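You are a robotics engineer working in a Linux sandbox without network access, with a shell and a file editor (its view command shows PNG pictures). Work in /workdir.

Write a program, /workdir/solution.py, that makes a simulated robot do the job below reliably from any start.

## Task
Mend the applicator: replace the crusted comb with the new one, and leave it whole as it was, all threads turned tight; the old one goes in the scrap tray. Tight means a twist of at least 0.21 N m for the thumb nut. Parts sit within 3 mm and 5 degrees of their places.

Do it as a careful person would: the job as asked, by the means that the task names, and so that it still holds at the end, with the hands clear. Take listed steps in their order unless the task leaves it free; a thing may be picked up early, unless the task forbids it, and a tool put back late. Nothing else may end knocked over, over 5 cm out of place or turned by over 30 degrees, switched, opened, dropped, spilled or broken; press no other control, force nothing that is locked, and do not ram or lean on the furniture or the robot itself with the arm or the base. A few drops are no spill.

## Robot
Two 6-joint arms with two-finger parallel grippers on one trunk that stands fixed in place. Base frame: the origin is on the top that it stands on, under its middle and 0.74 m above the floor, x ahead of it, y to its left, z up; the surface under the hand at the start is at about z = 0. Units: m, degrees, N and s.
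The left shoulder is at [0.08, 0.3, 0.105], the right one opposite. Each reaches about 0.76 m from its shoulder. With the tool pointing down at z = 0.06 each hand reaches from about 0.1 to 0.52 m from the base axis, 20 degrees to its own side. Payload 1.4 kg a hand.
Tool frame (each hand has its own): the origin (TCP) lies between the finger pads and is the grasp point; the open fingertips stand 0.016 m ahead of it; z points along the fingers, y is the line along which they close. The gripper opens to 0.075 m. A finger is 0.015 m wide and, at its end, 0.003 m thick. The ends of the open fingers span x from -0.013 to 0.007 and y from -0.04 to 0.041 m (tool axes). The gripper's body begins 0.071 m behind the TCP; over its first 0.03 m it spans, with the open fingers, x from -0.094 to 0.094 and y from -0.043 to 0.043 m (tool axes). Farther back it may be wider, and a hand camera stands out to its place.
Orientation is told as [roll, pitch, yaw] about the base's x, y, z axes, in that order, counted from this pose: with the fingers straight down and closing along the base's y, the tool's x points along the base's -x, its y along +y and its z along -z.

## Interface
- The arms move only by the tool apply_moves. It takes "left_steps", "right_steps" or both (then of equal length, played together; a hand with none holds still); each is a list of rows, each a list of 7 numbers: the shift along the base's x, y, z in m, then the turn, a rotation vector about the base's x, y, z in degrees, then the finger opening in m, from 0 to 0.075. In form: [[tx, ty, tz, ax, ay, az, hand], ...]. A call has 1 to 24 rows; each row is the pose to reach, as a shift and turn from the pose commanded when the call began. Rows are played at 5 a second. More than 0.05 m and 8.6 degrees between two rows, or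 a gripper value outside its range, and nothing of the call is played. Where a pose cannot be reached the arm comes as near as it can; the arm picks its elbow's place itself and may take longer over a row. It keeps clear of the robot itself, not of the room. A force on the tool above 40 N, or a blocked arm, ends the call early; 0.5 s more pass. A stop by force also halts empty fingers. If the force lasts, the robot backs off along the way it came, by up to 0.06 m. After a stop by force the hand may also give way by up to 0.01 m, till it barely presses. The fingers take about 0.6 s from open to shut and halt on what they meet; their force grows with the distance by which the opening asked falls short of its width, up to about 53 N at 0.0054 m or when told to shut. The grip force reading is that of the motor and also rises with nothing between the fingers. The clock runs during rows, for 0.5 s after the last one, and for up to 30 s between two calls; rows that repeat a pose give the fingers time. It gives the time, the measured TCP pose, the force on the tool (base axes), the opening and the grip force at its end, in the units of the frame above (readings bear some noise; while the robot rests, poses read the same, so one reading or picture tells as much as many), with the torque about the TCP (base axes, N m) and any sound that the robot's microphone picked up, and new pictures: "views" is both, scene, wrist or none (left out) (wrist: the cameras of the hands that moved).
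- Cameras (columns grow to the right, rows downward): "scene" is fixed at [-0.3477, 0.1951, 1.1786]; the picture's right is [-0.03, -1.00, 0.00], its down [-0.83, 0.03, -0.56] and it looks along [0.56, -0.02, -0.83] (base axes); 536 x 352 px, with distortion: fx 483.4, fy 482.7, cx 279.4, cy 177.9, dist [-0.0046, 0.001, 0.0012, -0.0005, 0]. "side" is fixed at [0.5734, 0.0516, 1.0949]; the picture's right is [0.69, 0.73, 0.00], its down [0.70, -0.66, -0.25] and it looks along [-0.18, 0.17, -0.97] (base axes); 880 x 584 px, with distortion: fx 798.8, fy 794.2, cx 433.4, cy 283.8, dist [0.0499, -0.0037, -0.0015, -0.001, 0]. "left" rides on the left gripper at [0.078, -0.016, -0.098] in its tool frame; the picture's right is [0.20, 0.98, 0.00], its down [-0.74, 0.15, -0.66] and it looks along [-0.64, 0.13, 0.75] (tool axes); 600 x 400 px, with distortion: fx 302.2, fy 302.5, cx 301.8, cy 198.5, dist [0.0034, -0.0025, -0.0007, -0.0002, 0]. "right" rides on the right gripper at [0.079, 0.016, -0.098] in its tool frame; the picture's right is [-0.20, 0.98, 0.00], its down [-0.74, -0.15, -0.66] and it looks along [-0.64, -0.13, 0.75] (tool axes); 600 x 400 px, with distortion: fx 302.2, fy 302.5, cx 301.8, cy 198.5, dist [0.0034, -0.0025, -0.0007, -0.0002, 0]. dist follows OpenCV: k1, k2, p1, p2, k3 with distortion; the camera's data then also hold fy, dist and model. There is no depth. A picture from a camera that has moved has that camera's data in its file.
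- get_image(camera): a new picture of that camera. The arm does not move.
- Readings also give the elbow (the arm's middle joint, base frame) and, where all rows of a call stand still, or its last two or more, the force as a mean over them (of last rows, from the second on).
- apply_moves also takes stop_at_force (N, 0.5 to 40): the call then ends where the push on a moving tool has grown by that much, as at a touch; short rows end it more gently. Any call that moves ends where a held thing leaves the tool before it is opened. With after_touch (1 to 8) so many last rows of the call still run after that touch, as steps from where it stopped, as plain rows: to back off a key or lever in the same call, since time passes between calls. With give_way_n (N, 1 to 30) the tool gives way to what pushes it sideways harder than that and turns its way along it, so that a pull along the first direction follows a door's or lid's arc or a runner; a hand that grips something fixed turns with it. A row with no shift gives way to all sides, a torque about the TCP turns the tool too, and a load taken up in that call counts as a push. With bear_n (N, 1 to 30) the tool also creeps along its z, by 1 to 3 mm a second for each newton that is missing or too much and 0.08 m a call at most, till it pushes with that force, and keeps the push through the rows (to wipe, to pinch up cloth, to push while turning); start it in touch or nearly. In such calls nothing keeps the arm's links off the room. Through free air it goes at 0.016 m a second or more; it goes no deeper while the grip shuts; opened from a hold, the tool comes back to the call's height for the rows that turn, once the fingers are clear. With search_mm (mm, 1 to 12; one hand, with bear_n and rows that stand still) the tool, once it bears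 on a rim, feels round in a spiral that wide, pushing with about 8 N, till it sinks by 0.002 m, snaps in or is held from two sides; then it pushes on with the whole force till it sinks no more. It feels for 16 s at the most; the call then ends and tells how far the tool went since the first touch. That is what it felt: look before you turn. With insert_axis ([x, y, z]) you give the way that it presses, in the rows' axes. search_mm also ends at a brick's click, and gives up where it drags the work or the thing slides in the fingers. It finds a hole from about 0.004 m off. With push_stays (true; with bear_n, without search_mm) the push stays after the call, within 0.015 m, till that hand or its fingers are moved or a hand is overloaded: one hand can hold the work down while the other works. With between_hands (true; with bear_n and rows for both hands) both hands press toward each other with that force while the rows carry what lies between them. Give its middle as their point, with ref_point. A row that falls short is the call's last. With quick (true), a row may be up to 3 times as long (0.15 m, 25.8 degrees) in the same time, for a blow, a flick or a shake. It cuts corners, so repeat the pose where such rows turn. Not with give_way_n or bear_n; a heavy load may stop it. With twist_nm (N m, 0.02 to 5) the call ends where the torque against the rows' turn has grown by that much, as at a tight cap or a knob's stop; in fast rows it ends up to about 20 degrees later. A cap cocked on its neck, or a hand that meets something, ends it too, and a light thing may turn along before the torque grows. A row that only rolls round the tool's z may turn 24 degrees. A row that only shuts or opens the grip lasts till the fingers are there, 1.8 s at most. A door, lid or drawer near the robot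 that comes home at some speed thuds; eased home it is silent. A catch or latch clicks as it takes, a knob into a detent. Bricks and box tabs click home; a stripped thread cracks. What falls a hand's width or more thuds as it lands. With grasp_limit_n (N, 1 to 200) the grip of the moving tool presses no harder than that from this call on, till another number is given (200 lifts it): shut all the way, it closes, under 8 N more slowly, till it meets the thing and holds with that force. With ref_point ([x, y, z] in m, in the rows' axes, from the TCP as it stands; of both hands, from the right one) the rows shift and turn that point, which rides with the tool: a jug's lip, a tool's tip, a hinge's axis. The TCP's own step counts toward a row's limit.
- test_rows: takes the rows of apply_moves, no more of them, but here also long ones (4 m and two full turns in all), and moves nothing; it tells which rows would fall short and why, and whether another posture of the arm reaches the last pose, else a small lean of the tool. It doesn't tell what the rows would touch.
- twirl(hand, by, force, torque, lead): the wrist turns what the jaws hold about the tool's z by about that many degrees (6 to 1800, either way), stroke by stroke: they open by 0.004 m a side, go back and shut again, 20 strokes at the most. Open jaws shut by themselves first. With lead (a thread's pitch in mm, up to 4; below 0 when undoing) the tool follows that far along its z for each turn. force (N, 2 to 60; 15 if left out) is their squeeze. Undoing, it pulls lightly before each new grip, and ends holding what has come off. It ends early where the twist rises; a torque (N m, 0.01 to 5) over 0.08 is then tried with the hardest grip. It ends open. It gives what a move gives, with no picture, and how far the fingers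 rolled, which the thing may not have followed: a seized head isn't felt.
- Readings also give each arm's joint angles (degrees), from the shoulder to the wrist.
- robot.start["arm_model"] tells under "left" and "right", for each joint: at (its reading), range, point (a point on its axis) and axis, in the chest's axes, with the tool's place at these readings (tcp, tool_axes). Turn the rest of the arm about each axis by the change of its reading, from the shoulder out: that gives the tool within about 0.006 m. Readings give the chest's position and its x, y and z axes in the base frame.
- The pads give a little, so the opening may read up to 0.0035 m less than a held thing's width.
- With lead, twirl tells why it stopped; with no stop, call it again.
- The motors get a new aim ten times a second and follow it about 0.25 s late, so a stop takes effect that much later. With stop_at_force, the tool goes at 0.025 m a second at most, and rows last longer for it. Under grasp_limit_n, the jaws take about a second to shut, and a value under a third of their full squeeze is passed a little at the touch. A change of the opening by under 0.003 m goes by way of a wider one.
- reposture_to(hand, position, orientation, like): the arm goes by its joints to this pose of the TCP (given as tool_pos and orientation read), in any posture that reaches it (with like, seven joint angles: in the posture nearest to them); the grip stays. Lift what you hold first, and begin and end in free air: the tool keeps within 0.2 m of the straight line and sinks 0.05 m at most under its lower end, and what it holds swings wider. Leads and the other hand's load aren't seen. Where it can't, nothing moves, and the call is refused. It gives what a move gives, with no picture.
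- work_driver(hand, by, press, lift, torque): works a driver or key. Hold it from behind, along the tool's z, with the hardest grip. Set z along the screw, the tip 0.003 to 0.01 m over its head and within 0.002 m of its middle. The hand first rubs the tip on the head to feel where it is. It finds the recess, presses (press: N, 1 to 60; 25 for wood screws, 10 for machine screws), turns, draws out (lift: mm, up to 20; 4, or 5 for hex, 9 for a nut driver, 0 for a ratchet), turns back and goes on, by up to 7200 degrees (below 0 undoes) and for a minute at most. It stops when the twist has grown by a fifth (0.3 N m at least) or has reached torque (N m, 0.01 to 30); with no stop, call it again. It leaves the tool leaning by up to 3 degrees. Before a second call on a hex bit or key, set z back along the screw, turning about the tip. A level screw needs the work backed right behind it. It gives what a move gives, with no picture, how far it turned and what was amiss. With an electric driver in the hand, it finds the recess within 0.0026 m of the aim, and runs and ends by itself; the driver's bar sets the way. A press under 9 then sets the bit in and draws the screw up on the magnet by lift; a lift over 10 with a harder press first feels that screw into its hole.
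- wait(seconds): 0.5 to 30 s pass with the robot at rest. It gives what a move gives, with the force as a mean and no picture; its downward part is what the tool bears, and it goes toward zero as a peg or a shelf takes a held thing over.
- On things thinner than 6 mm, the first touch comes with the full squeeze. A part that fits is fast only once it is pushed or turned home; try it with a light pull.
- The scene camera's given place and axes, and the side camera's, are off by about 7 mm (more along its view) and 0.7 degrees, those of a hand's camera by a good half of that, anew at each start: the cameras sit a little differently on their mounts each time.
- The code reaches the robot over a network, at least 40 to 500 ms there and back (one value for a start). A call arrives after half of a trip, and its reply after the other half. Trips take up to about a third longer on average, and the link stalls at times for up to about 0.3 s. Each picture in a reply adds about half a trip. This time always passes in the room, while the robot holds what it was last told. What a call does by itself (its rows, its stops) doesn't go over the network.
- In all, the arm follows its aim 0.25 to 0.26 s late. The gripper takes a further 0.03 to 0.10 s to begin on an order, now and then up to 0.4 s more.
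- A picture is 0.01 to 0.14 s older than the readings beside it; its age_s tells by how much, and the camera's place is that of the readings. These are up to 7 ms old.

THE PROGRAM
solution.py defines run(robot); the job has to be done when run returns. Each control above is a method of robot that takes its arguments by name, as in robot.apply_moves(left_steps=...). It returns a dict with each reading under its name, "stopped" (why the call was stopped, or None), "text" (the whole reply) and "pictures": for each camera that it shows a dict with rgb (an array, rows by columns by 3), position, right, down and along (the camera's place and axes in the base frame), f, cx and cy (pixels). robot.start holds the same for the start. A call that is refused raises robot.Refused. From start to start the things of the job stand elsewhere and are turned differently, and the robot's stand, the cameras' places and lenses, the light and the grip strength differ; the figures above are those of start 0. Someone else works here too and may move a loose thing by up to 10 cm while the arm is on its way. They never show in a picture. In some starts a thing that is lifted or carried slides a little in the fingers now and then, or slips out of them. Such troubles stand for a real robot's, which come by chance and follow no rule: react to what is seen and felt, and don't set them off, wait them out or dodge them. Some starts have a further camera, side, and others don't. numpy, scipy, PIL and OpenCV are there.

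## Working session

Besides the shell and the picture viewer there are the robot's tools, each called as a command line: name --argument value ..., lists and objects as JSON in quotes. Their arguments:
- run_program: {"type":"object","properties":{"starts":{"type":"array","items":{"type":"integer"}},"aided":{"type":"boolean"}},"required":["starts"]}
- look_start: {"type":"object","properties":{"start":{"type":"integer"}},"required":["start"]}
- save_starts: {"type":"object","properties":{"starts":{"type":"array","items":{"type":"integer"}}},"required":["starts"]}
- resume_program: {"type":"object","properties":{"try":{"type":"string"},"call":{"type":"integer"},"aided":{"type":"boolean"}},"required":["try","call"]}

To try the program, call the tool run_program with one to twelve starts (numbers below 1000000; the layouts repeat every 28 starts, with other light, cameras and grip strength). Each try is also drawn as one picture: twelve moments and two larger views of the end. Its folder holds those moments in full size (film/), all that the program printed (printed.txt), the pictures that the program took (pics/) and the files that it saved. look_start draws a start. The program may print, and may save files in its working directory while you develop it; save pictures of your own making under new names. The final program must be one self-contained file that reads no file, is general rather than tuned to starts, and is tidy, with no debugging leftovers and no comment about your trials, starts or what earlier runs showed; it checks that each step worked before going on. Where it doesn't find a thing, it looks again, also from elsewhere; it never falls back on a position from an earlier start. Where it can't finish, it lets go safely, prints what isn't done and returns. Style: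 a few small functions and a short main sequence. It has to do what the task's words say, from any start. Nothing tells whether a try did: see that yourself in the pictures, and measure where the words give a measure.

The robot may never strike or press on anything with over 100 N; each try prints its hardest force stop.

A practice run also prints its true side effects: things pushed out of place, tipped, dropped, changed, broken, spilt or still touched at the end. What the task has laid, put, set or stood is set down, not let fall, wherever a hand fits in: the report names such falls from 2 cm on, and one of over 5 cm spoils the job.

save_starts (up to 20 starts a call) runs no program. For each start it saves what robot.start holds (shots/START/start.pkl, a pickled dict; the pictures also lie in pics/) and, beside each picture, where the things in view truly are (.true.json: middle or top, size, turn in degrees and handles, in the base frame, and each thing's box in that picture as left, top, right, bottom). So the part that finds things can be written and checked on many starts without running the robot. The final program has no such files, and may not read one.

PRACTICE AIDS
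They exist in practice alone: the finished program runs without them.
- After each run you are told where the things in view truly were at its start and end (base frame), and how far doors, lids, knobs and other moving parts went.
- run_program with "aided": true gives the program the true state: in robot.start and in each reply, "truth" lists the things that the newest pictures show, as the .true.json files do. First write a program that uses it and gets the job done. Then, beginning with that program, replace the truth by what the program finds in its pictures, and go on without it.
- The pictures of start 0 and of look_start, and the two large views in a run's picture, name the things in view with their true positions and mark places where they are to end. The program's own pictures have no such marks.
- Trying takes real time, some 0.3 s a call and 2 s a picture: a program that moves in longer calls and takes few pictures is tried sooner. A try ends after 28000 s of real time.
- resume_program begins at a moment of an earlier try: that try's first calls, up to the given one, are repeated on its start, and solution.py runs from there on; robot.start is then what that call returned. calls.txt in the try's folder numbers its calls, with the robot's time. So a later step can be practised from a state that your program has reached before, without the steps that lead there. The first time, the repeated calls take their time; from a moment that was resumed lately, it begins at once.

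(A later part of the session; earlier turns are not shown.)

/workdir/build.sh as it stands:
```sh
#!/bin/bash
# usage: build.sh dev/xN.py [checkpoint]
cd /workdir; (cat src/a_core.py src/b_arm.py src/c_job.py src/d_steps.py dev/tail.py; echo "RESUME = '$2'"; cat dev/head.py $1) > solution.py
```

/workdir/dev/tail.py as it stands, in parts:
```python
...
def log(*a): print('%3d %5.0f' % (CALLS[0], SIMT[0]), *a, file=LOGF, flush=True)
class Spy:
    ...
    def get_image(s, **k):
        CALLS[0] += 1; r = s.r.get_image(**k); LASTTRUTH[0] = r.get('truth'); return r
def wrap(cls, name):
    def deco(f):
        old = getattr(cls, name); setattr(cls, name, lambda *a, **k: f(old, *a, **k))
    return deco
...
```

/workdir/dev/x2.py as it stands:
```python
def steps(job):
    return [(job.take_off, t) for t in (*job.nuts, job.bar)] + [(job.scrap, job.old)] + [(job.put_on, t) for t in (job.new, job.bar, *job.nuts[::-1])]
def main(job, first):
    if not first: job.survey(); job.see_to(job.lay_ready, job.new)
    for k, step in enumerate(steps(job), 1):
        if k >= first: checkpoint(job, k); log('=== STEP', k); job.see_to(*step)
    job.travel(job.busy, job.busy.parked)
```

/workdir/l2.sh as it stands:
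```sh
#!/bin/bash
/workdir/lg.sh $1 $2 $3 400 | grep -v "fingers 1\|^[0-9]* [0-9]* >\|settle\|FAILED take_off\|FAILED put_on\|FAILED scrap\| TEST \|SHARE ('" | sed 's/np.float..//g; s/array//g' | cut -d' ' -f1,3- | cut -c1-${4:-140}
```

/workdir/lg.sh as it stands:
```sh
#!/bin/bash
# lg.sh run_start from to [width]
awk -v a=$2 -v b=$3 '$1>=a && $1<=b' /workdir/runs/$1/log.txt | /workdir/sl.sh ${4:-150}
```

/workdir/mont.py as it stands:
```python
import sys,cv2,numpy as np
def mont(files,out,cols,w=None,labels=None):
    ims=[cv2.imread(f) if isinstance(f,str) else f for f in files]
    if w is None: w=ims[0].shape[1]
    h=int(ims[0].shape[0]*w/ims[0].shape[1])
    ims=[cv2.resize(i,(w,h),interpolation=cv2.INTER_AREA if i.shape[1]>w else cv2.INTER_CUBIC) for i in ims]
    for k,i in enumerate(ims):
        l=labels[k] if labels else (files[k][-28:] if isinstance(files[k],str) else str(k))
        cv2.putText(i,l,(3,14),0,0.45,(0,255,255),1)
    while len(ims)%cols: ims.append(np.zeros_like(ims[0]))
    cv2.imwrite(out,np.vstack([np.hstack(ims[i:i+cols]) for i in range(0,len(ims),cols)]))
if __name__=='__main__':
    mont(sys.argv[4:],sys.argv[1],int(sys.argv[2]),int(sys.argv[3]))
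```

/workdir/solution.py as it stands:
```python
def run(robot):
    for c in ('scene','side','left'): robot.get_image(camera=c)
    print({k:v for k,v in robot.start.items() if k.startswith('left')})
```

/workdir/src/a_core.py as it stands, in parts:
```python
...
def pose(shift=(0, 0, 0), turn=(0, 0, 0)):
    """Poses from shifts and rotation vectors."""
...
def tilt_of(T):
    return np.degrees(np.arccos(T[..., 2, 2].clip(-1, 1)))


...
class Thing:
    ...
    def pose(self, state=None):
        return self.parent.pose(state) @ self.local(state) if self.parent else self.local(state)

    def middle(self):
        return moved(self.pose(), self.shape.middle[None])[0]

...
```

resume_program --try "025_start108" --call 26

```text
start 108: the program ran to its end; ended at 48 s after 3 calls; force stops 0; side effects: comb new is still touched; picture: runs/026_start108/film.png
truly, at the start (base frame, m): new comb middle [0.079, 0.109, 0.011], turned 123.0 degrees; clamp bar middle [0.297, 0.127, 0.066], turned -135.0 degrees; thumb nut middle [0.346, 0.177, 0.081], turned -135.0 degrees; thumb nut middle [0.247, 0.078, 0.081], turned -135.0 degrees; crusted comb middle [0.293, 0.132, 0.066], turned -135.0 degrees; comb scrap top [0.513, 0.364, 0.004], turned -135.0 degrees; scrap tray middle [0.513, 0.364, 0.015], turned -135.0 degrees; duct tape middle [0.191, -0.474, 0.024], turned -135.0 degrees; applicator leaflet middle [0.448, -0.072, 0.133], turned -116.0 degrees
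truly, at the end (base frame, m): new comb middle [0.201, 0.172, 0.204], turned -73.0 degrees; clamp bar middle [0.297, 0.127, 0.066], turned -135.0 degrees; thumb nut middle [0.346, 0.177, 0.081], turned -135.0 degrees; thumb nut middle [0.247, 0.078, 0.081], turned -135.0 degrees; crusted comb middle [0.293, 0.132, 0.066], turned -135.0 degrees; comb scrap top [0.513, 0.364, 0.004], turned -135.0 degrees; duct tape middle [0.191, -0.474, 0.024], turned -135.0 degrees; applicator leaflet middle [0.448, -0.072, 0.133], turned -116.0 degrees; scrap tray middle [0.513, 0.364, 0.015], turned -135.0 degrees
{'left_tool_pos': [0.2343, 0.147, 0.2271], 'left_orientation': [16.0, -16.9, -86.2], 'left_force': [-0.5, -1.9, -1.6], 'left_moment': [-0.02, -0.1, 0.06], 'left_opening': 0.0092, 'left_finger_force': 60.2, 'left_joint angles': [49.7, -17.6, 0.0, 96.9, 77.8, 93.1, -34.7], 'left_elbow': [0.0213, 0.347, 0.3558], "left joints allow a turn about the tool's z of": [80.0, -170.0]}
```

```bash
cd /workdir; python mont.py tmp/m.png 3 480 $(ls runs/026_start108/pics/*.png | tail -3)
```

```text
(no output)
```

View /workdir/tmp/m.png

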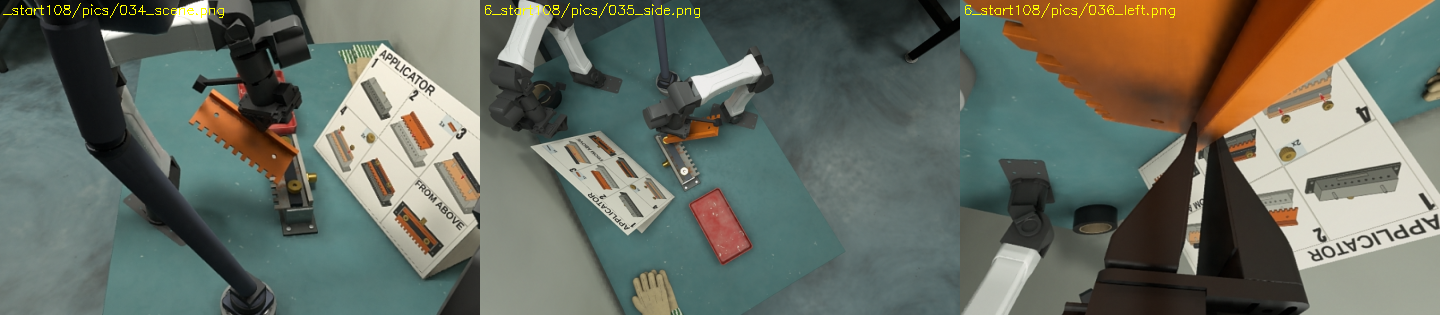

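```bash
cd /workdir; cat dev/x2.py > dev/x10.py; cat >> dev/x10.py <<'E'
@wrap(Arm, 'play')
def _(old, s, aims, *a, **k):
    if s.held and len(aims) >= 6:
        for i in range(0, min(len(aims), 20), 2):
            old(s, aims[i:i + 2], *a, **k); log('Q', s.q)
            for c in ('side', 'left'): cv2.imwrite('z%s%03d.png' % (c, CALLS[0]), s.robot.get_image(camera=c)['pictures'][c]['rgb'][..., ::-1])
            log('T', [(u['centre'], u['yaw'], u['tilt']) for u in LASTTRUTH[0] if u['name'] == 'new comb'], s.held.middle(), tilt_of(s.held.pose()).round())
        if len(aims) > 12: raise KeyError
    else: old(s, aims, *a, **k)
E
./build.sh dev/x10.py
```

```text
(no output)
```

run_program --starts '[108]' --aided true

```text
start 108: the program ran to its end; ended at 68 s after 66 calls; force stops 0; side effects: comb new is still touched; picture: runs/027_start108/film.png
truly, at the start (base frame, m): new comb middle [0.079, 0.109, 0.011], turned 123.0 degrees; clamp bar middle [0.297, 0.127, 0.066], turned -135.0 degrees; thumb nut middle [0.346, 0.177, 0.081], turned -135.0 degrees; thumb nut middle [0.247, 0.078, 0.081], turned -135.0 degrees; crusted comb middle [0.293, 0.132, 0.066], turned -135.0 degrees; comb scrap top [0.513, 0.364, 0.004], turned -135.0 degrees; scrap tray middle [0.513, 0.364, 0.015], turned -135.0 degrees; duct tape middle [0.191, -0.474, 0.024], turned -135.0 degrees; applicator leaflet middle [0.448, -0.072, 0.133], turned -116.0 degrees
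truly, at the end (base frame, m): new comb middle [0.184, 0.183, 0.225], turned -80.0 degrees; clamp bar middle [0.297, 0.127, 0.066], turned -135.0 degrees; thumb nut middle [0.346, 0.177, 0.081], turned -135.0 degrees; thumb nut middle [0.247, 0.078, 0.081], turned -135.0 degrees; crusted comb middle [0.293, 0.132, 0.066], turned -135.0 degrees; comb scrap top [0.513, 0.364, 0.004], turned -135.0 degrees; duct tape middle [0.191, -0.474, 0.024], turned -135.0 degrees; applicator leaflet middle [0.448, -0.072, 0.133], turned -116.0 degrees; scrap tray middle [0.513, 0.364, 0.015], turned -135.0 degrees
FAIL KeyError()
```

```bash
cd /workdir; ./l2.sh 027_start108 23 100 150 | awk '{printf "%s%s", $0, ($2=="T"?"\n":" ")}' | sed 's/travel<set_down//; s/ [0-9]* Q / Q/; s/ [0-9]* T / T/'
```

```text
 40 > take new comb  41 l grip<take 1 at [15.3 112.2 25.2] err [-0.5 -1.5 1.7 -0.7 0.2 -0.1] F [0.5 1.4 3.1] Mz 0.03 w 9.4 60.4   42 l slide<rise<take 2 at [18.3 116.2 35.1] err [2.6 3. -4.1 0.7 -0.6 -0.2] F [-1.0 0.0 -2.5] Mz 0.01 w 9.4 60.4   Q[132.4 -28. 149.6 51.7 104.7 -107.3]  T[([0.081 0.111 0.022] 123.0 2)] [70.8 99.5 21.3] 1.0
 44 l slide<rise<take 2 at [17.9 116.3 49.7] err [2.4 3.6 -5.1 0.7 -0.3 -0.2] F [0.1 -1.5 -3.5] Mz 0.03 w 9.4 59.6   Q[132.4 -29.7 147. 55.5 104.6 -107.4]  T[([0.08 0.111 0.036] 123.0 1)] [70.3 99.5 35.5] 1.0
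 46 l slide<rise<take 2 at [18.1 117.2 54.9] err [2.7 4.8 -15.5 1.2 -0.3 0.3] F [3.6 -3.0 -11.3] Mz -0.36 w 9.8 60.1   Q[132.4 -29.9 145.8 57.3 104.4 -106.9]  T[([0.08 0.111 0.041] 123.0 0)] [70.6 100.9 40.6] 1.0
 46 fit new comb 1 n 144 share 0.76 change [2.1 2.3 -0. -0.4 1. 0.3] local [34.3 -28.3 35.7 0.1 -15.5 0.3]  46 TRUTH new comb [170.6 -143.4 30.] -102.0 0 mine [187.7 -141.3 29.8] -102.4  46 > set_down  50 l  2 at [21.6 122.2 87.] err [3.4 10.7 -23. 3.8 -0.8 -0.2] F [2.4 -0.2 -15.8] Mz -0.21 w 11.1 60.5   Q[131.5 -33.9 139.9 64.1 102.6 -97.8]  T[([0.083 0.127 0.082] 135.0 31)] [74.1 111.3 68.8] 5.0
 52 l  2 at [28. 131. 108.] err [-3.3 20.3 -35.9 8. 1.5 -0.6] F [-2.8 0.2 -18.9] Mz -0.04 w 12.2 60.1   Q[126.9 -35.7 134.6 69.2 97.5 -88.4]  T[([0.084 0.152 0.106] 159.0 55)] [78.8 132.3 83.1] 12.0
 54 l  2 at [45.3 111.2 162.5] err [-4.5 3.1 -7.9 1.8 0.9 -1.] F [0.5 -2.3 -1.0] Mz -0.08 w 9.0 60.2   Q[120.6 -36.4 124.3 72.1 100.4 -81.4]  T[([0.097 0.148 0.161] -177.0 57)] [92.9 120.4 133.4] 20.0
 56 l  2 at [71. 109.8 189.6] err [0.3 2.8 -4.1 0.8 -0.1 -0.] F [0.3 0.8 -3.9] Mz -0.03 w 8.9 59.5   Q[112.5 -36. 118.2 74.8 100.7 -74.]  T[([0.111 0.158 0.183] -160.0 55)] [112.8 129.2 156.6] 24.0
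 58 l  2 at [93.5 110. 208.5] err [0.9 2.6 -4.4 0.8 0.1 -0.2] F [-1.2 0.1 -0.9] Mz 0.02 w 8.9 60.2   Q[103.4 -34.8 112.9 76.3 98.9 -68.]  T[([0.122 0.166 0.198] -146.0 51)] [126.7 137.2 171.6] 28.0
 60 l  2 at [116.8 110.4 223.6] err [0.6 1.7 -4.6 0.9 0.5 -0.1] F [-1.2 0.7 -5.0] Mz 0.06 w 8.9 59.4   Q[93.8 -32.5 107.9 77.5 97.2 -61.7]  T[([0.132 0.171 0.21] -132.0 47)] [139.2 143.5 183.5] 32.0
 62 l  2 at [141.2 112.6 235.] err [0.3 1.1 -4.1 0.8 0.4 -0.3] F [-2.1 -1.7 1.6] Mz -0.02 w 8.9 60.3   Q[84.4 -29.9 103.5 78.2 96. -55.7]  T[([0.143 0.175 0.22] -119.0 43)] [152.4 148.6 192.7] 34.0
 63 l  2 at [165.8 118.3 240.2] err [-1.6 1.9 -4.8 0.9 0.3 -0.4] F [0.9 -0.2 -1.2] Mz -0.07 w 8.9 60.1   Q[75.3 -27.2 100.3 78.6 95.1 -49.2]  T[([0.153 0.178 0.224] -106.0 39)] [165.1 154.6 196.8] 36.0
 65 l  2 at [194.7 126.8 241.8] err [0.3 2.5 -4.4 0.9 0.5 -0.] F [-0.1 1.3 -3.0] Mz -0.05 w 8.9 60.6   Q[64.6 -24.1 97.6 78.6 93.5 -43.7]  T[([0.168 0.181 0.226] -93.0 36)] [182.1 160.3 198.] 36.0
 67 l  2 at [221.1 137.6 238.8] err [-0.7 1.3 -3.3 0.7 0.7 -0.5] F [-0.8 2.2 -4.9] Mz -0.07 w 8.9 60.1   Q[54.9 -20.7 95.6 78.4 92.1 -38.]  T[([0.184 0.183 0.225] -80.0 33)] [198.1 165.9 195.5] 36.0
 67 Traceback (most recent call last): 
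```

```bash
cd /workdir && wc -l src/*.py && cat src/a_core.py
```

```text
  426 src/a_core.py
  169 src/b_arm.py
  279 src/c_job.py
  357 src/d_steps.py
   20 src/e_main.py
 1251 total
"""Mend the applicator: nuts and bar off, crusted comb into the tray, new comb, bar and nuts on.

Things are spotted by their colour, then placed exactly by fitting their edges in a hand camera's
picture. The same fit learns how far the arm and its camera lie from what the readings say.
Lengths are in mm and angles in degrees; poses are 4x4 matrices.
"""
from contextlib import suppress
from functools import partial
from itertools import accumulate, chain, product, repeat
from operator import itemgetter

import cv2
import numpy as np
from numpy.linalg import inv, norm
from scipy.spatial.distance import cdist
from scipy.spatial.transform import Rotation

RANDOM = np.random.default_rng(0)


class Failed(Exception):
    """A step did not work."""


# ---------------------------------------------------------------- poses

def pose(shift=(0, 0, 0), turn=(0, 0, 0)):
    """Poses from shifts and rotation vectors."""
    shift, turn = np.broadcast_arrays(np.asarray(shift, float), np.radians(turn))
    T = np.zeros(shift.shape[:-1] + (4, 4))
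    T[..., :3, :3] = Rotation.from_rotvec(turn.reshape(-1, 3).copy()).as_matrix().reshape(*turn.shape, 3)
    T[..., :3, 3], T[..., 3, 3] = shift, 1
    return T


def flat(x=0, y=0, z=0, yaw=0):
    """Level poses."""
    x, y, z, yaw = np.broadcast_arrays(x, y, z, yaw)
    return pose(np.stack([x, y, z], -1), yaw[..., None] * [0, 0, 1])


def pitched(angles):
    return pose(turn=np.multiply.outer(angles, (0, 1, 0)))


def yaw_of(T):
    return np.degrees(np.arctan2(T[..., 1, 0], T[..., 0, 0]))


def tilt_of(T):
    return np.degrees(np.arccos(T[..., 2, 2].clip(-1, 1)))


def gap(a, b):
    """The shift and the turn that take pose b to pose a."""
    shift, R = (a - b)[..., :3, 3], a[..., :3, :3] @ b[..., :3, :3].swapaxes(-1, -2)
    turn = Rotation.from_matrix(R.reshape(-1, 3, 3)).as_rotvec().reshape(shift.shape)
    return np.concatenate([shift, np.degrees(turn)], -1)


def nudged(T, by):
    """Poses shifted, and turned about their own origin: the reverse of gap."""
    return pose(T[..., :3, 3] + by[..., :3], by[..., 3:]) @ pose(-T[..., :3, 3]) @ T


def moved(T, points):
    return points @ T[..., :3, :3].swapaxes(-1, -2) + T[..., None, :3, 3]


def grid(*axes):
    return np.array(list(product(*axes)), float)


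DOWN = pitched(180)
ATTITUDES = np.concatenate([flat(yaw=np.arange(count) * 360 / count) @ pitched(30 * i)
                            for i, count in enumerate((1, 6, 10, 12, 10, 6, 1))])


# ---------------------------------------------------------------- shapes

def line(a, b, spacing=4):
    """Samples of an edge: rows of point and direction."""
    along = np.subtract(b, a)
    count = max(1, round(norm(along) / spacing))
    return np.c_[a + np.outer((np.arange(count) + .5) / count, along), np.tile(along / norm(along), (count, 1))]


def ring(x, y, z, radius):
    a = np.linspace(0, 2 * np.pi, int(12 + 2.5 * radius), endpoint=False)
    return np.c_[x + radius * np.cos(a), y + radius * np.sin(a), z + 0 * a, -np.sin(a), np.cos(a), 0 * a]


def patch(x, y0, y1, z):
    return grid(np.linspace(-x, x, 9), np.linspace(y0, y1, 4), [z])


def border(x, y0, y1, z):
    return np.r_[grid(np.linspace(-x, x, 9), (y0, y1), [z]), grid((-x, x), np.linspace(y0, y1, 7)[1:-1], [z])]


class Shape:
    """Boxes (two corners), upright rods (x, y, foot, top, radius), further edges, and colour marks.

    Its echo is a shift after which many of its edges match again.
    """

    def __init__(self, boxes=(), rods=(), edges=(), marks=(), creased=True, echo=0):
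        self.boxes, self.rods, self.marks, self.echo = np.reshape(boxes, (-1, 2, 3)).astype(float), rods, marks, echo
        self.edges = np.vstack([np.zeros((0, 6)), *edges, *(self.box_edges() if creased else ())])
        self.blocks = np.reshape([*self.boxes, *([(x - r, y - r, a), (x + r, y + r, b)] for x, y, a, b, r in rods)],
                                 (-1, 2, 3))
        self.points = self.outline((0, 0, 999))[:, :3]
        self.middle = (self.points.min(0) + self.points.max(0)) / 2

    def box_edges(self):
        """Those edges of the boxes that are creases of the whole shape."""
        for box, axis, i, j in product(self.boxes, range(3), range(2), range(2)):
            samples = line(*(box[np.roll([k, i, j], axis), range(3)] for k in range(2)))
            around = (samples[:, None, :3] + np.roll(grid([.01], (-.1, .1), (-.1, .1)), axis, 1))[:, :, None]
            filled = ((around > self.boxes[:, 0]) & (around < self.boxes[:, 1])).all(-1).any(-1)
            yield samples[filled.sum(1) % 2 == 1]

    def outline(self, eye):
        edges = [self.edges]
        for x, y, foot, top, r in self.rods:
            edges += [ring(x, y, foot, r), ring(x, y, top, r)]
            way = complex(eye[0] - x, eye[1] - y)
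            for sign in (-1, 1):
                side = complex(x, y) + r * np.exp(1j * (np.angle(way) + sign * np.arccos(r / max(r, abs(way)))))
                edges.append(line((side.real, side.imag, foot), (side.real, side.imag, top), 2))
        return np.vstack(edges)

    def hides(self, points, eye, margin=-.15):
        ray, hidden = eye - points + 1e-9, np.zeros(points.shape[:-1], bool)
        for low, high in self.boxes:
            a, b = (low - margin - points) / ray, (high + margin - points) / ray
            hidden |= np.minimum(a, b).max(-1).clip(0) < np.maximum(a, b).min(-1).clip(None, 1)
        for x, y, foot, top, r in self.rods:
            enter, leave = np.sort([(z - points[..., 2]) / ray[..., 2] for z in (foot - margin, top + margin)], 0).clip(0, 1)
            start, way = points[..., :2] - (x, y), ray[..., :2]
            nearest = np.clip(-(start * way).sum(-1) / (way * way).sum(-1), enter, leave)
            hidden |= (enter < leave) & (norm(start + nearest[..., None] * way, axis=-1) < r + margin)
        return hidden

    def grounded(self, poses):
        """These poses, raised or lowered till the shape just touches the table."""
        return flat(z=-moved(poses, self.points)[..., 2].min(-1)) @ poses

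    def distance(self, points):
        outside = abs(points[..., None, :] - self.blocks.mean(1)) - np.ptp(self.blocks, axis=1) / 2
        return (norm(outside.clip(0), axis=-1) + outside.max(-1).clip(None, 0)).min(-1)


# Every origin is at the foot, midway between the holes; x runs along the part, y toward the comb's rib.
STUDS, STUD_TOP, PITCH, TOOTH = (-70, 70), 84, 1.25, 20
COMB_SEAT, BAR_SEAT, NUT_SEAT, THREAD_END = 55, 60, 72, 79
BODY = Shape(
    boxes=[((-135, -30, 0), (135, 44.3, 7.6)), ((-109.6, -22, 7.6), (109.6, 35.7, 54.8))],
    rods=[(x, 0, COMB_SEAT, STUD_TOP - .8, 3.75) for x in STUDS],
    edges=[ring(x, y, 11.7, 4.8) for x in (-123, 123) for y in (-17.5, 31.6)] + [ring(x, 0, STUD_TOP, 3) for x in STUDS],
    marks=[('brass', .5, np.r_[ring(-70, 0, 88, 9), ring(70, 0, 88, 9)][::4, :3]),
           ('brass', .1, grid((-4, 4), (48, 58), [32])), ('dark', .2, patch(45, -6, 6, 72)),
           ('table', -.8, patch(118, -26, 32, 30)), ('table', .3, border(160, -70, 70, 25)),
           ('brass', -.6, grid((-100, -40, -20, 20, 40, 100), (-12, 12), [88]))])
FITTING = Shape(rods=[(0, 0, 45, 65, 10)])
COMB = Shape(
    boxes=[((-105, -34.8, 0), (105, 33.7, 4.8)), ((-103, 24, 0), (103, 33.7, 22)),
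           *(((x - 5, -46, 0), (x + 5, -34, 4.8)) for x in range(-100, 101, TOOTH))],
    edges=[ring(x, 0, 4.8, 5) for x in STUDS], echo=(TOOTH, 0, 0),
    marks=[('own', .8, patch(100, -32, 30, 7)), ('own', -.8, border(114, -52, 44, 10)),
           ('table', .2, border(120, -60, 55, 8))])
BAR = Shape(
    boxes=[((-104.7, -12.85, 0), (104.7, 12.85, 11.85))], edges=[ring(x, 0, 11.85, 5) for x in STUDS],
    marks=[('own', .7, patch(100, -9, 9, 8)), ('own', -.6, border(114, -24, 24, 6)),
           ('table', .3, border(118, -28, 28, 6))])
NUT = Shape(
    rods=[(0, 0, 6.9, 17.8, 14.35), (0, 0, 0, 6.9, 8)], edges=[ring(0, 0, z, 4.4) for z in (0, 17.8)], echo=(0, 0, 5),
    marks=[('own', .8, ring(0, 0, 14, 10)[::2, :3]), ('own', -.8, ring(0, 0, 12, 22)[::4, :3]),
           ('table', .2, ring(0, 0, 10, 27)[::5, :3])])
TRAY_FLOOR = 4
TRAY = Shape(
    boxes=[((-135, -70, 0), (135, 70, TRAY_FLOOR)), *(((-135, y, 0), (135, y + 3, 30)) for y in (-70, 67)),
           *(((x, -70, 0), (x + 3, 70, 30)) for x in (-135, 132))],
    edges=[line(*(np.array(ends) * (sign, sign, 1))) for sign in (-1, 1) for z in (1, 29.5)
           for ends in ([(-120, 70, z), (120, 70, z)], [(135, -55, z), (135, 55, z)])], creased=False,
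    marks=[('own', .9, patch(126, -62, 62, 17)), ('own', -.8, border(146, -82, 82, 17)),
           ('table', -.8, patch(126, -62, 62, 17)), ('table', .1, border(160, -95, 95, 15))])
BOARD = pose((0, -96, 2), (62, 0, 0))
DRAWINGS = np.vstack([line(*ends, 14)[:, :3] for ends in (
    ((-38, 228, 0), (30, 212, 0)), ((-38, 217, 0), (30, 201, 0)), ((-42, 86, 0), (26, 68, 0)),
    ((95, 75, 0), (165, 75, 0)), ((95, 53, 0), (165, 53, 0)))])
LEAFLET = Shape(
    boxes=[((-210, z * .53 - 96, z), (210, 96 - z * .2, z + 27)) for z in range(0, 265, 27)],
    marks=[('orange', .4, moved(BOARD, DRAWINGS)), ('own', .2, moved(BOARD, patch(170, 40, 260, 0))),
           ('own', .4, moved(BOARD, border(202, 8, 289, 0))), ('own', -.3, moved(BOARD, border(220, -10, 307, 0))),
           ('table', -.8, moved(BOARD, patch(202, 8, 289, 0))), ('table', .2, moved(BOARD, patch(200, -25, -8, 0)))])

# The outlines of the left hand's shut fingers as its camera sees them, in tool axes; the right hand mirrors them.
FINGERS = (np.array([[-10.04, -24.54, -61.67], [5.73, -24.86, -61.41], [5.77, -24.79, -53.61], [5.64, -7.29, -11.48],
                     [5.34, -2.39, 16.81], [2.98, -.1, 18.62], [-11.94, .36, 9.53], [-55.28, -2.36, -39.51]]),
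           np.array([[-46.23, 2.16, -29.42], [-7.05, .11, 14.83], [4.61, .43, 16.3], [5.97, 2.64, 15.68],
                     [6.12, 7.32, -11.58], [5.68, 23.18, -48.25], [4.21, 24.9, -67.68]]))


# ---------------------------------------------------------------- pictures

# Bounds on log(red / green), log(blue / green) and log(green / the table's green).
COLOURS = {'table': ((-9, -.19), (-.25, .25), (-9, 9)), 'orange': ((.3, 9), (-9, -.24), (-.7, 9)),
           'red': ((.3, 9), (-.25, .3), (-9, 9)), 'brass': ((-.22, .33), (-9, -.18), (-9, 9)),
           'white': ((-.17, .15), (-.2, .15), (.15, 9)), 'dark': ((-.19, .15), (-.15, .2), (-9, -.05)),
           'grey': ((-.17, .35), (-.35, .12), (-.25, .5))}


class View:
    """An undistorted picture with its camera's pose, its colours and its gradients."""

    def __init__(self, picture):
        self.pose = pose(1000 * np.array(picture['position']))
        self.pose[:3, :3] = np.transpose([picture['right'], picture['down'], picture['along']])
        self.focal = np.array([picture['f'], picture.get('fy', picture['f'])])
        self.centre = np.array([picture['cx'], picture['cy']])
        lens = np.vstack([np.c_[np.diag(self.focal), self.centre], [0, 0, 1]])
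        rgb = cv2.undistort(np.float32(picture['rgb']), lens, np.array(picture.get('dist', [0] * 5), float))
        smooth = cv2.GaussianBlur(16 * np.sqrt(rgb + 10), (0, 0), .8)
        self.gradients = [cv2.Sobel(smooth, cv2.CV_32F, *order) / 8 for order in ((1, 0), (0, 1))]
        red, green, blue = cv2.split(2 * np.log(smooth))
        tones = red - green, blue - green, green - np.median(green[red - green <= max(-.2, (red - green).min())])
        self.colours = {name: np.prod([(np.minimum(tone - low, high - tone) / .1 + .5).clip(0, 1)
                                       for tone, (low, high) in zip(tones, bounds)], 0)
                        for name, bounds in COLOURS.items()}
        self.open = np.pad(np.ones(np.subtract(red.shape, 6), np.uint8), 3)

    def pixels(self, points):
        return points[..., :2] / points[..., 2:].clip(1) * self.focal + self.centre

    def index(self, pixels):
        rows, columns = self.open.shape
        return (pixels[..., 1] + .5).clip(0, rows - 1).astype(int), (pixels[..., 0] + .5).clip(0, columns - 1).astype(int)

    def far_points(self, step):
        """A grid of points far out along the lines of sight."""
        across = (np.indices(self.open.shape[::-1]).T[::step, ::step] + step / 2 - self.centre) / self.focal
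        return moved(self.pose, 2000 * np.insert(across, 2, 1, -1))

    def colour_at(self, colour, points, unseen=0):
        at = self.index(self.pixels(moved(inv(self.pose), points)))
        return np.where(self.open[at], self.colours[colour][at], unseen)

    def share_of(self, colour, points):
        """The share of this colour among those of the points that are in the picture."""
        return np.nanmean([1, *self.colour_at(colour, points, np.nan)])

    def likeness(self, thing, poses):
        """How well the colours agree with the thing lying at each of these poses: about 1 at best."""
        return sum(weight * self.colour_at(thing.colour if colour == 'own' else colour, moved(poses, points), .35).mean(-1)
                   for colour, weight, points in thing.shape.marks)

    def edge_strength(self, pixels, normals):
        """How sharply the colour changes across these normals (one for each row of pixels)."""
        gx, gy = (cv2.remap(g, np.float32(pixels), None, cv2.INTER_LINEAR) for g in self.gradients)
        nx, ny = np.float32(normals).T[..., None, None]
        return (norm(gx * nx + gy * ny, axis=-1) - norm(gx * ny - gy * nx, axis=-1)).clip(0) * self.open[self.index(pixels)]

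    def nearest_edges(self, pixels, normals, reach):
        """How far along each normal the likeliest edge lies, and how clear it is."""
        steps = np.arange(-reach, reach + .01, .25)
        strength = self.edge_strength(pixels[:, None] + steps[:, None] * normals[:, None], normals)
        strength = cv2.GaussianBlur(strength, (9, 1), 1.5)
        peaks = strength[:, 1:-1] * (strength[:, 1:-1] >= strength[:, :-2]) * (strength[:, 1:-1] > strength[:, 2:])
        best = (peaks / (peaks + 4) * np.exp(-1.4 * (steps[1:-1] / reach) ** 2)).argmax(1)
        peak = peaks[range(len(best)), best]
        return steps[1:-1][best], peak ** 2 / (peak ** 2 + 9)


# ---------------------------------------------------------------- what is known

class Belief:
    """Corrections to all poses, six numbers for each, with their joint covariance."""

    def __init__(self):
        self.mean, self.cov = np.zeros(0), np.zeros((0, 0))

    def add(self, doubt):
        self.mean, self.cov = np.pad(self.mean, (0, 6)), np.pad(self.cov, (0, 6))
        slot = slice(len(self.mean) - 6, len(self.mean))
        self.loosen(slot, doubt)
        return slot

    def loosen(self, slot, doubt):
        self.cov[slot, slot] += np.diag(np.square(doubt) + np.full(6, 1e-6))

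    def forget(self, slot, doubt):
        self.mean[slot] = self.cov[slot] = self.cov[:, slot] = 0
        self.loosen(slot, doubt)

    def state(self):
        return self.mean.copy(), self.cov.copy()

    def restore(self, state):
        self.mean, self.cov = map(np.copy, state)


class Thing:
    """A shape at an uncertain pose, on the table (no parent), on another thing, or in a hand."""

    def __init__(self, belief, name, shape=None, colour=None, seat=None):
        self.belief, self.name, self.shape, self.colour = belief, name, shape, colour
        self.slot, self.seat = belief.add(0), seat
        self.parent = self.rest = self.doubt = None

    def put(self, parent, rest, doubt):
        self.parent, self.rest, self.doubt = parent, rest, doubt
        self.belief.forget(self.slot, doubt)
        return self

    def local(self, state=None):
        own = (self.belief.mean if state is None else state)[..., self.slot]
        return self.rest @ pose(own[..., :3], own[..., 3:])

    def pose(self, state=None):
        return self.parent.pose(state) @ self.local(state) if self.parent else self.local(state)

    def middle(self):
        return moved(self.pose(), self.shape.middle[None])[0]

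    def hides(self, points, eye, margin=-.15):
        to_own = inv(self.pose())
        return self.shape.hides(moved(to_own, points), moved(to_own, eye[None])[0], margin)


class EdgeFit:
    """Fits the edges of some things to a hand camera's picture, within what the belief allows."""
    NOISE = 2.

    def __init__(self, view, camera, things, blockers):
        self.view, self.camera, self.things, self.blockers = view, camera, things, blockers
        self.belief = camera.belief
        self.prior = inv(self.belief.cov)

    def visible(self, state):
        camera, edges = self.camera.pose(state), []
        blockers = [(other.shape, inv(other.pose(state)) @ camera) for other in self.blockers]
        for thing in self.things:
            T = inv(camera) @ thing.pose(state)
            outline = thing.shape.outline(inv(T)[:3, 3])
            points = moved(T, outline[:, :3])
            shown = (points[:, 2] > 20) & (self.view.open[self.view.index(self.view.pixels(points))] > 0)
            for shape, eye in blockers:
                shown &= ~shape.hides(moved(eye, points), eye[:3, 3])
            edges.append(outline[shown])
        return edges

    def project(self, edges, states, along=0.):
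        to_camera = inv(self.camera.pose(states))
        return np.concatenate([self.view.pixels(moved(to_camera @ thing.pose(states), e[:, :3] + along * e[:, 3:]))
                               for thing, e in zip(self.things, edges)], -2)

    def normals(self, edges, state):
        tangents = self.project(edges, state, .1) - self.project(edges, state)
        return tangents[:, ::-1] * [-1, 1] / (norm(tangents, axis=1, keepdims=True) + 1e-12)

    def guesses(self, count=8):
        """The believed state, and the best of many drawn around it."""
        mean, root = self.belief.mean, np.linalg.cholesky(self.belief.cov)
        edges = self.visible(mean)
        edges = [e[::1 + sum(map(len, edges)) // 250] for e in edges]
        if sum(map(len, edges)) < 12:
            return [mean]
        normals = self.normals(edges, mean)

        def scores(draws):
            strength = self.view.edge_strength(self.project(edges, mean + draws @ root.T).swapaxes(0, 1), normals)
            return (strength / (strength + 4)).mean(0)
        draws = RANDOM.normal(0, RANDOM.uniform(.1, 1.8, (5000, 1)), (5000, len(mean)))
        spread = self.project(edges, mean + draws[:50] @ root.T).std(0).mean()
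        if spread < 2:
            return [mean]
        draws = draws[:int(60 * spread ** 2)]
        draws = draws[np.argsort(-scores(draws))[:3 * count]]
        for pixels in (4, 2):
            near = draws[:, None] + RANDOM.normal(0, min(.5, pixels / spread), (len(draws), 40, len(mean)))
            near[:, 0] = draws
            score = scores(near.reshape(-1, len(mean))).reshape(len(draws), -1)
            draws = near[range(len(draws)), score.argmax(1)]
        return [mean, *(mean + draws[np.argsort(-score.max(1))[:min(count, int(spread / 2))]] @ root.T)]

    def refine(self, state):
        """An iterated Kalman update from this guess: its merit, the share of edges met, mean and covariance."""
        for reach in (7, 5, 3, 2, 2):
            edges = self.visible(state)
            if sum(map(len, edges)) < 12:
                return -np.inf, 0, None, None
            normals = self.normals(edges, state)
            pixels = self.project(edges, state + 1e-3 * np.eye(len(state) + 1, len(state), -1))
            slopes = ((pixels[1:] - pixels[0]) * normals).sum(-1).T / 1e-3
            offsets, clearness = self.view.nearest_edges(pixels[0], normals, reach)
            misses = offsets
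            for _ in range(4):
                weights = clearness / (1 + (4 * misses / reach) ** 2) / self.NOISE ** 2
                information = self.prior + slopes.T * weights @ slopes
                step = np.linalg.solve(information, slopes.T @ (weights * offsets) + self.prior @ (self.belief.mean - state))
                misses = offsets - slopes @ step
            state = state + step
        met, change = clearness * np.exp(-misses ** 2), state - self.belief.mean
        return (met - .3).sum() - change @ self.prior @ change / 2, met.mean(), state, inv(information)

    def best(self):
        """The best of all guesses, refined, and of its echoes."""
        best = max(map(self.refine, self.guesses()), key=itemgetter(0))
        for thing in self.things:
            echo = np.zeros(len(self.prior))
            echo[thing.slot][:3] = thing.shape.echo
            if best[1] and 0 < echo @ self.prior @ echo < 60:
                best = max(best, self.refine(best[2] + echo), self.refine(best[2] - echo), key=itemgetter(0))
        return best

    def share(self):
        return self.refine(self.belief.mean)[1]

    def apply(self):
        """Takes the best fit into the belief if it meets enough of the edges. Gives its merit, or else 0."""
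        merit, share, mean, cov = self.best()
        if share < .42:
            return 0
        self.belief.restore((mean, (cov + cov.T) / 2))
        return max(merit, .1)
```

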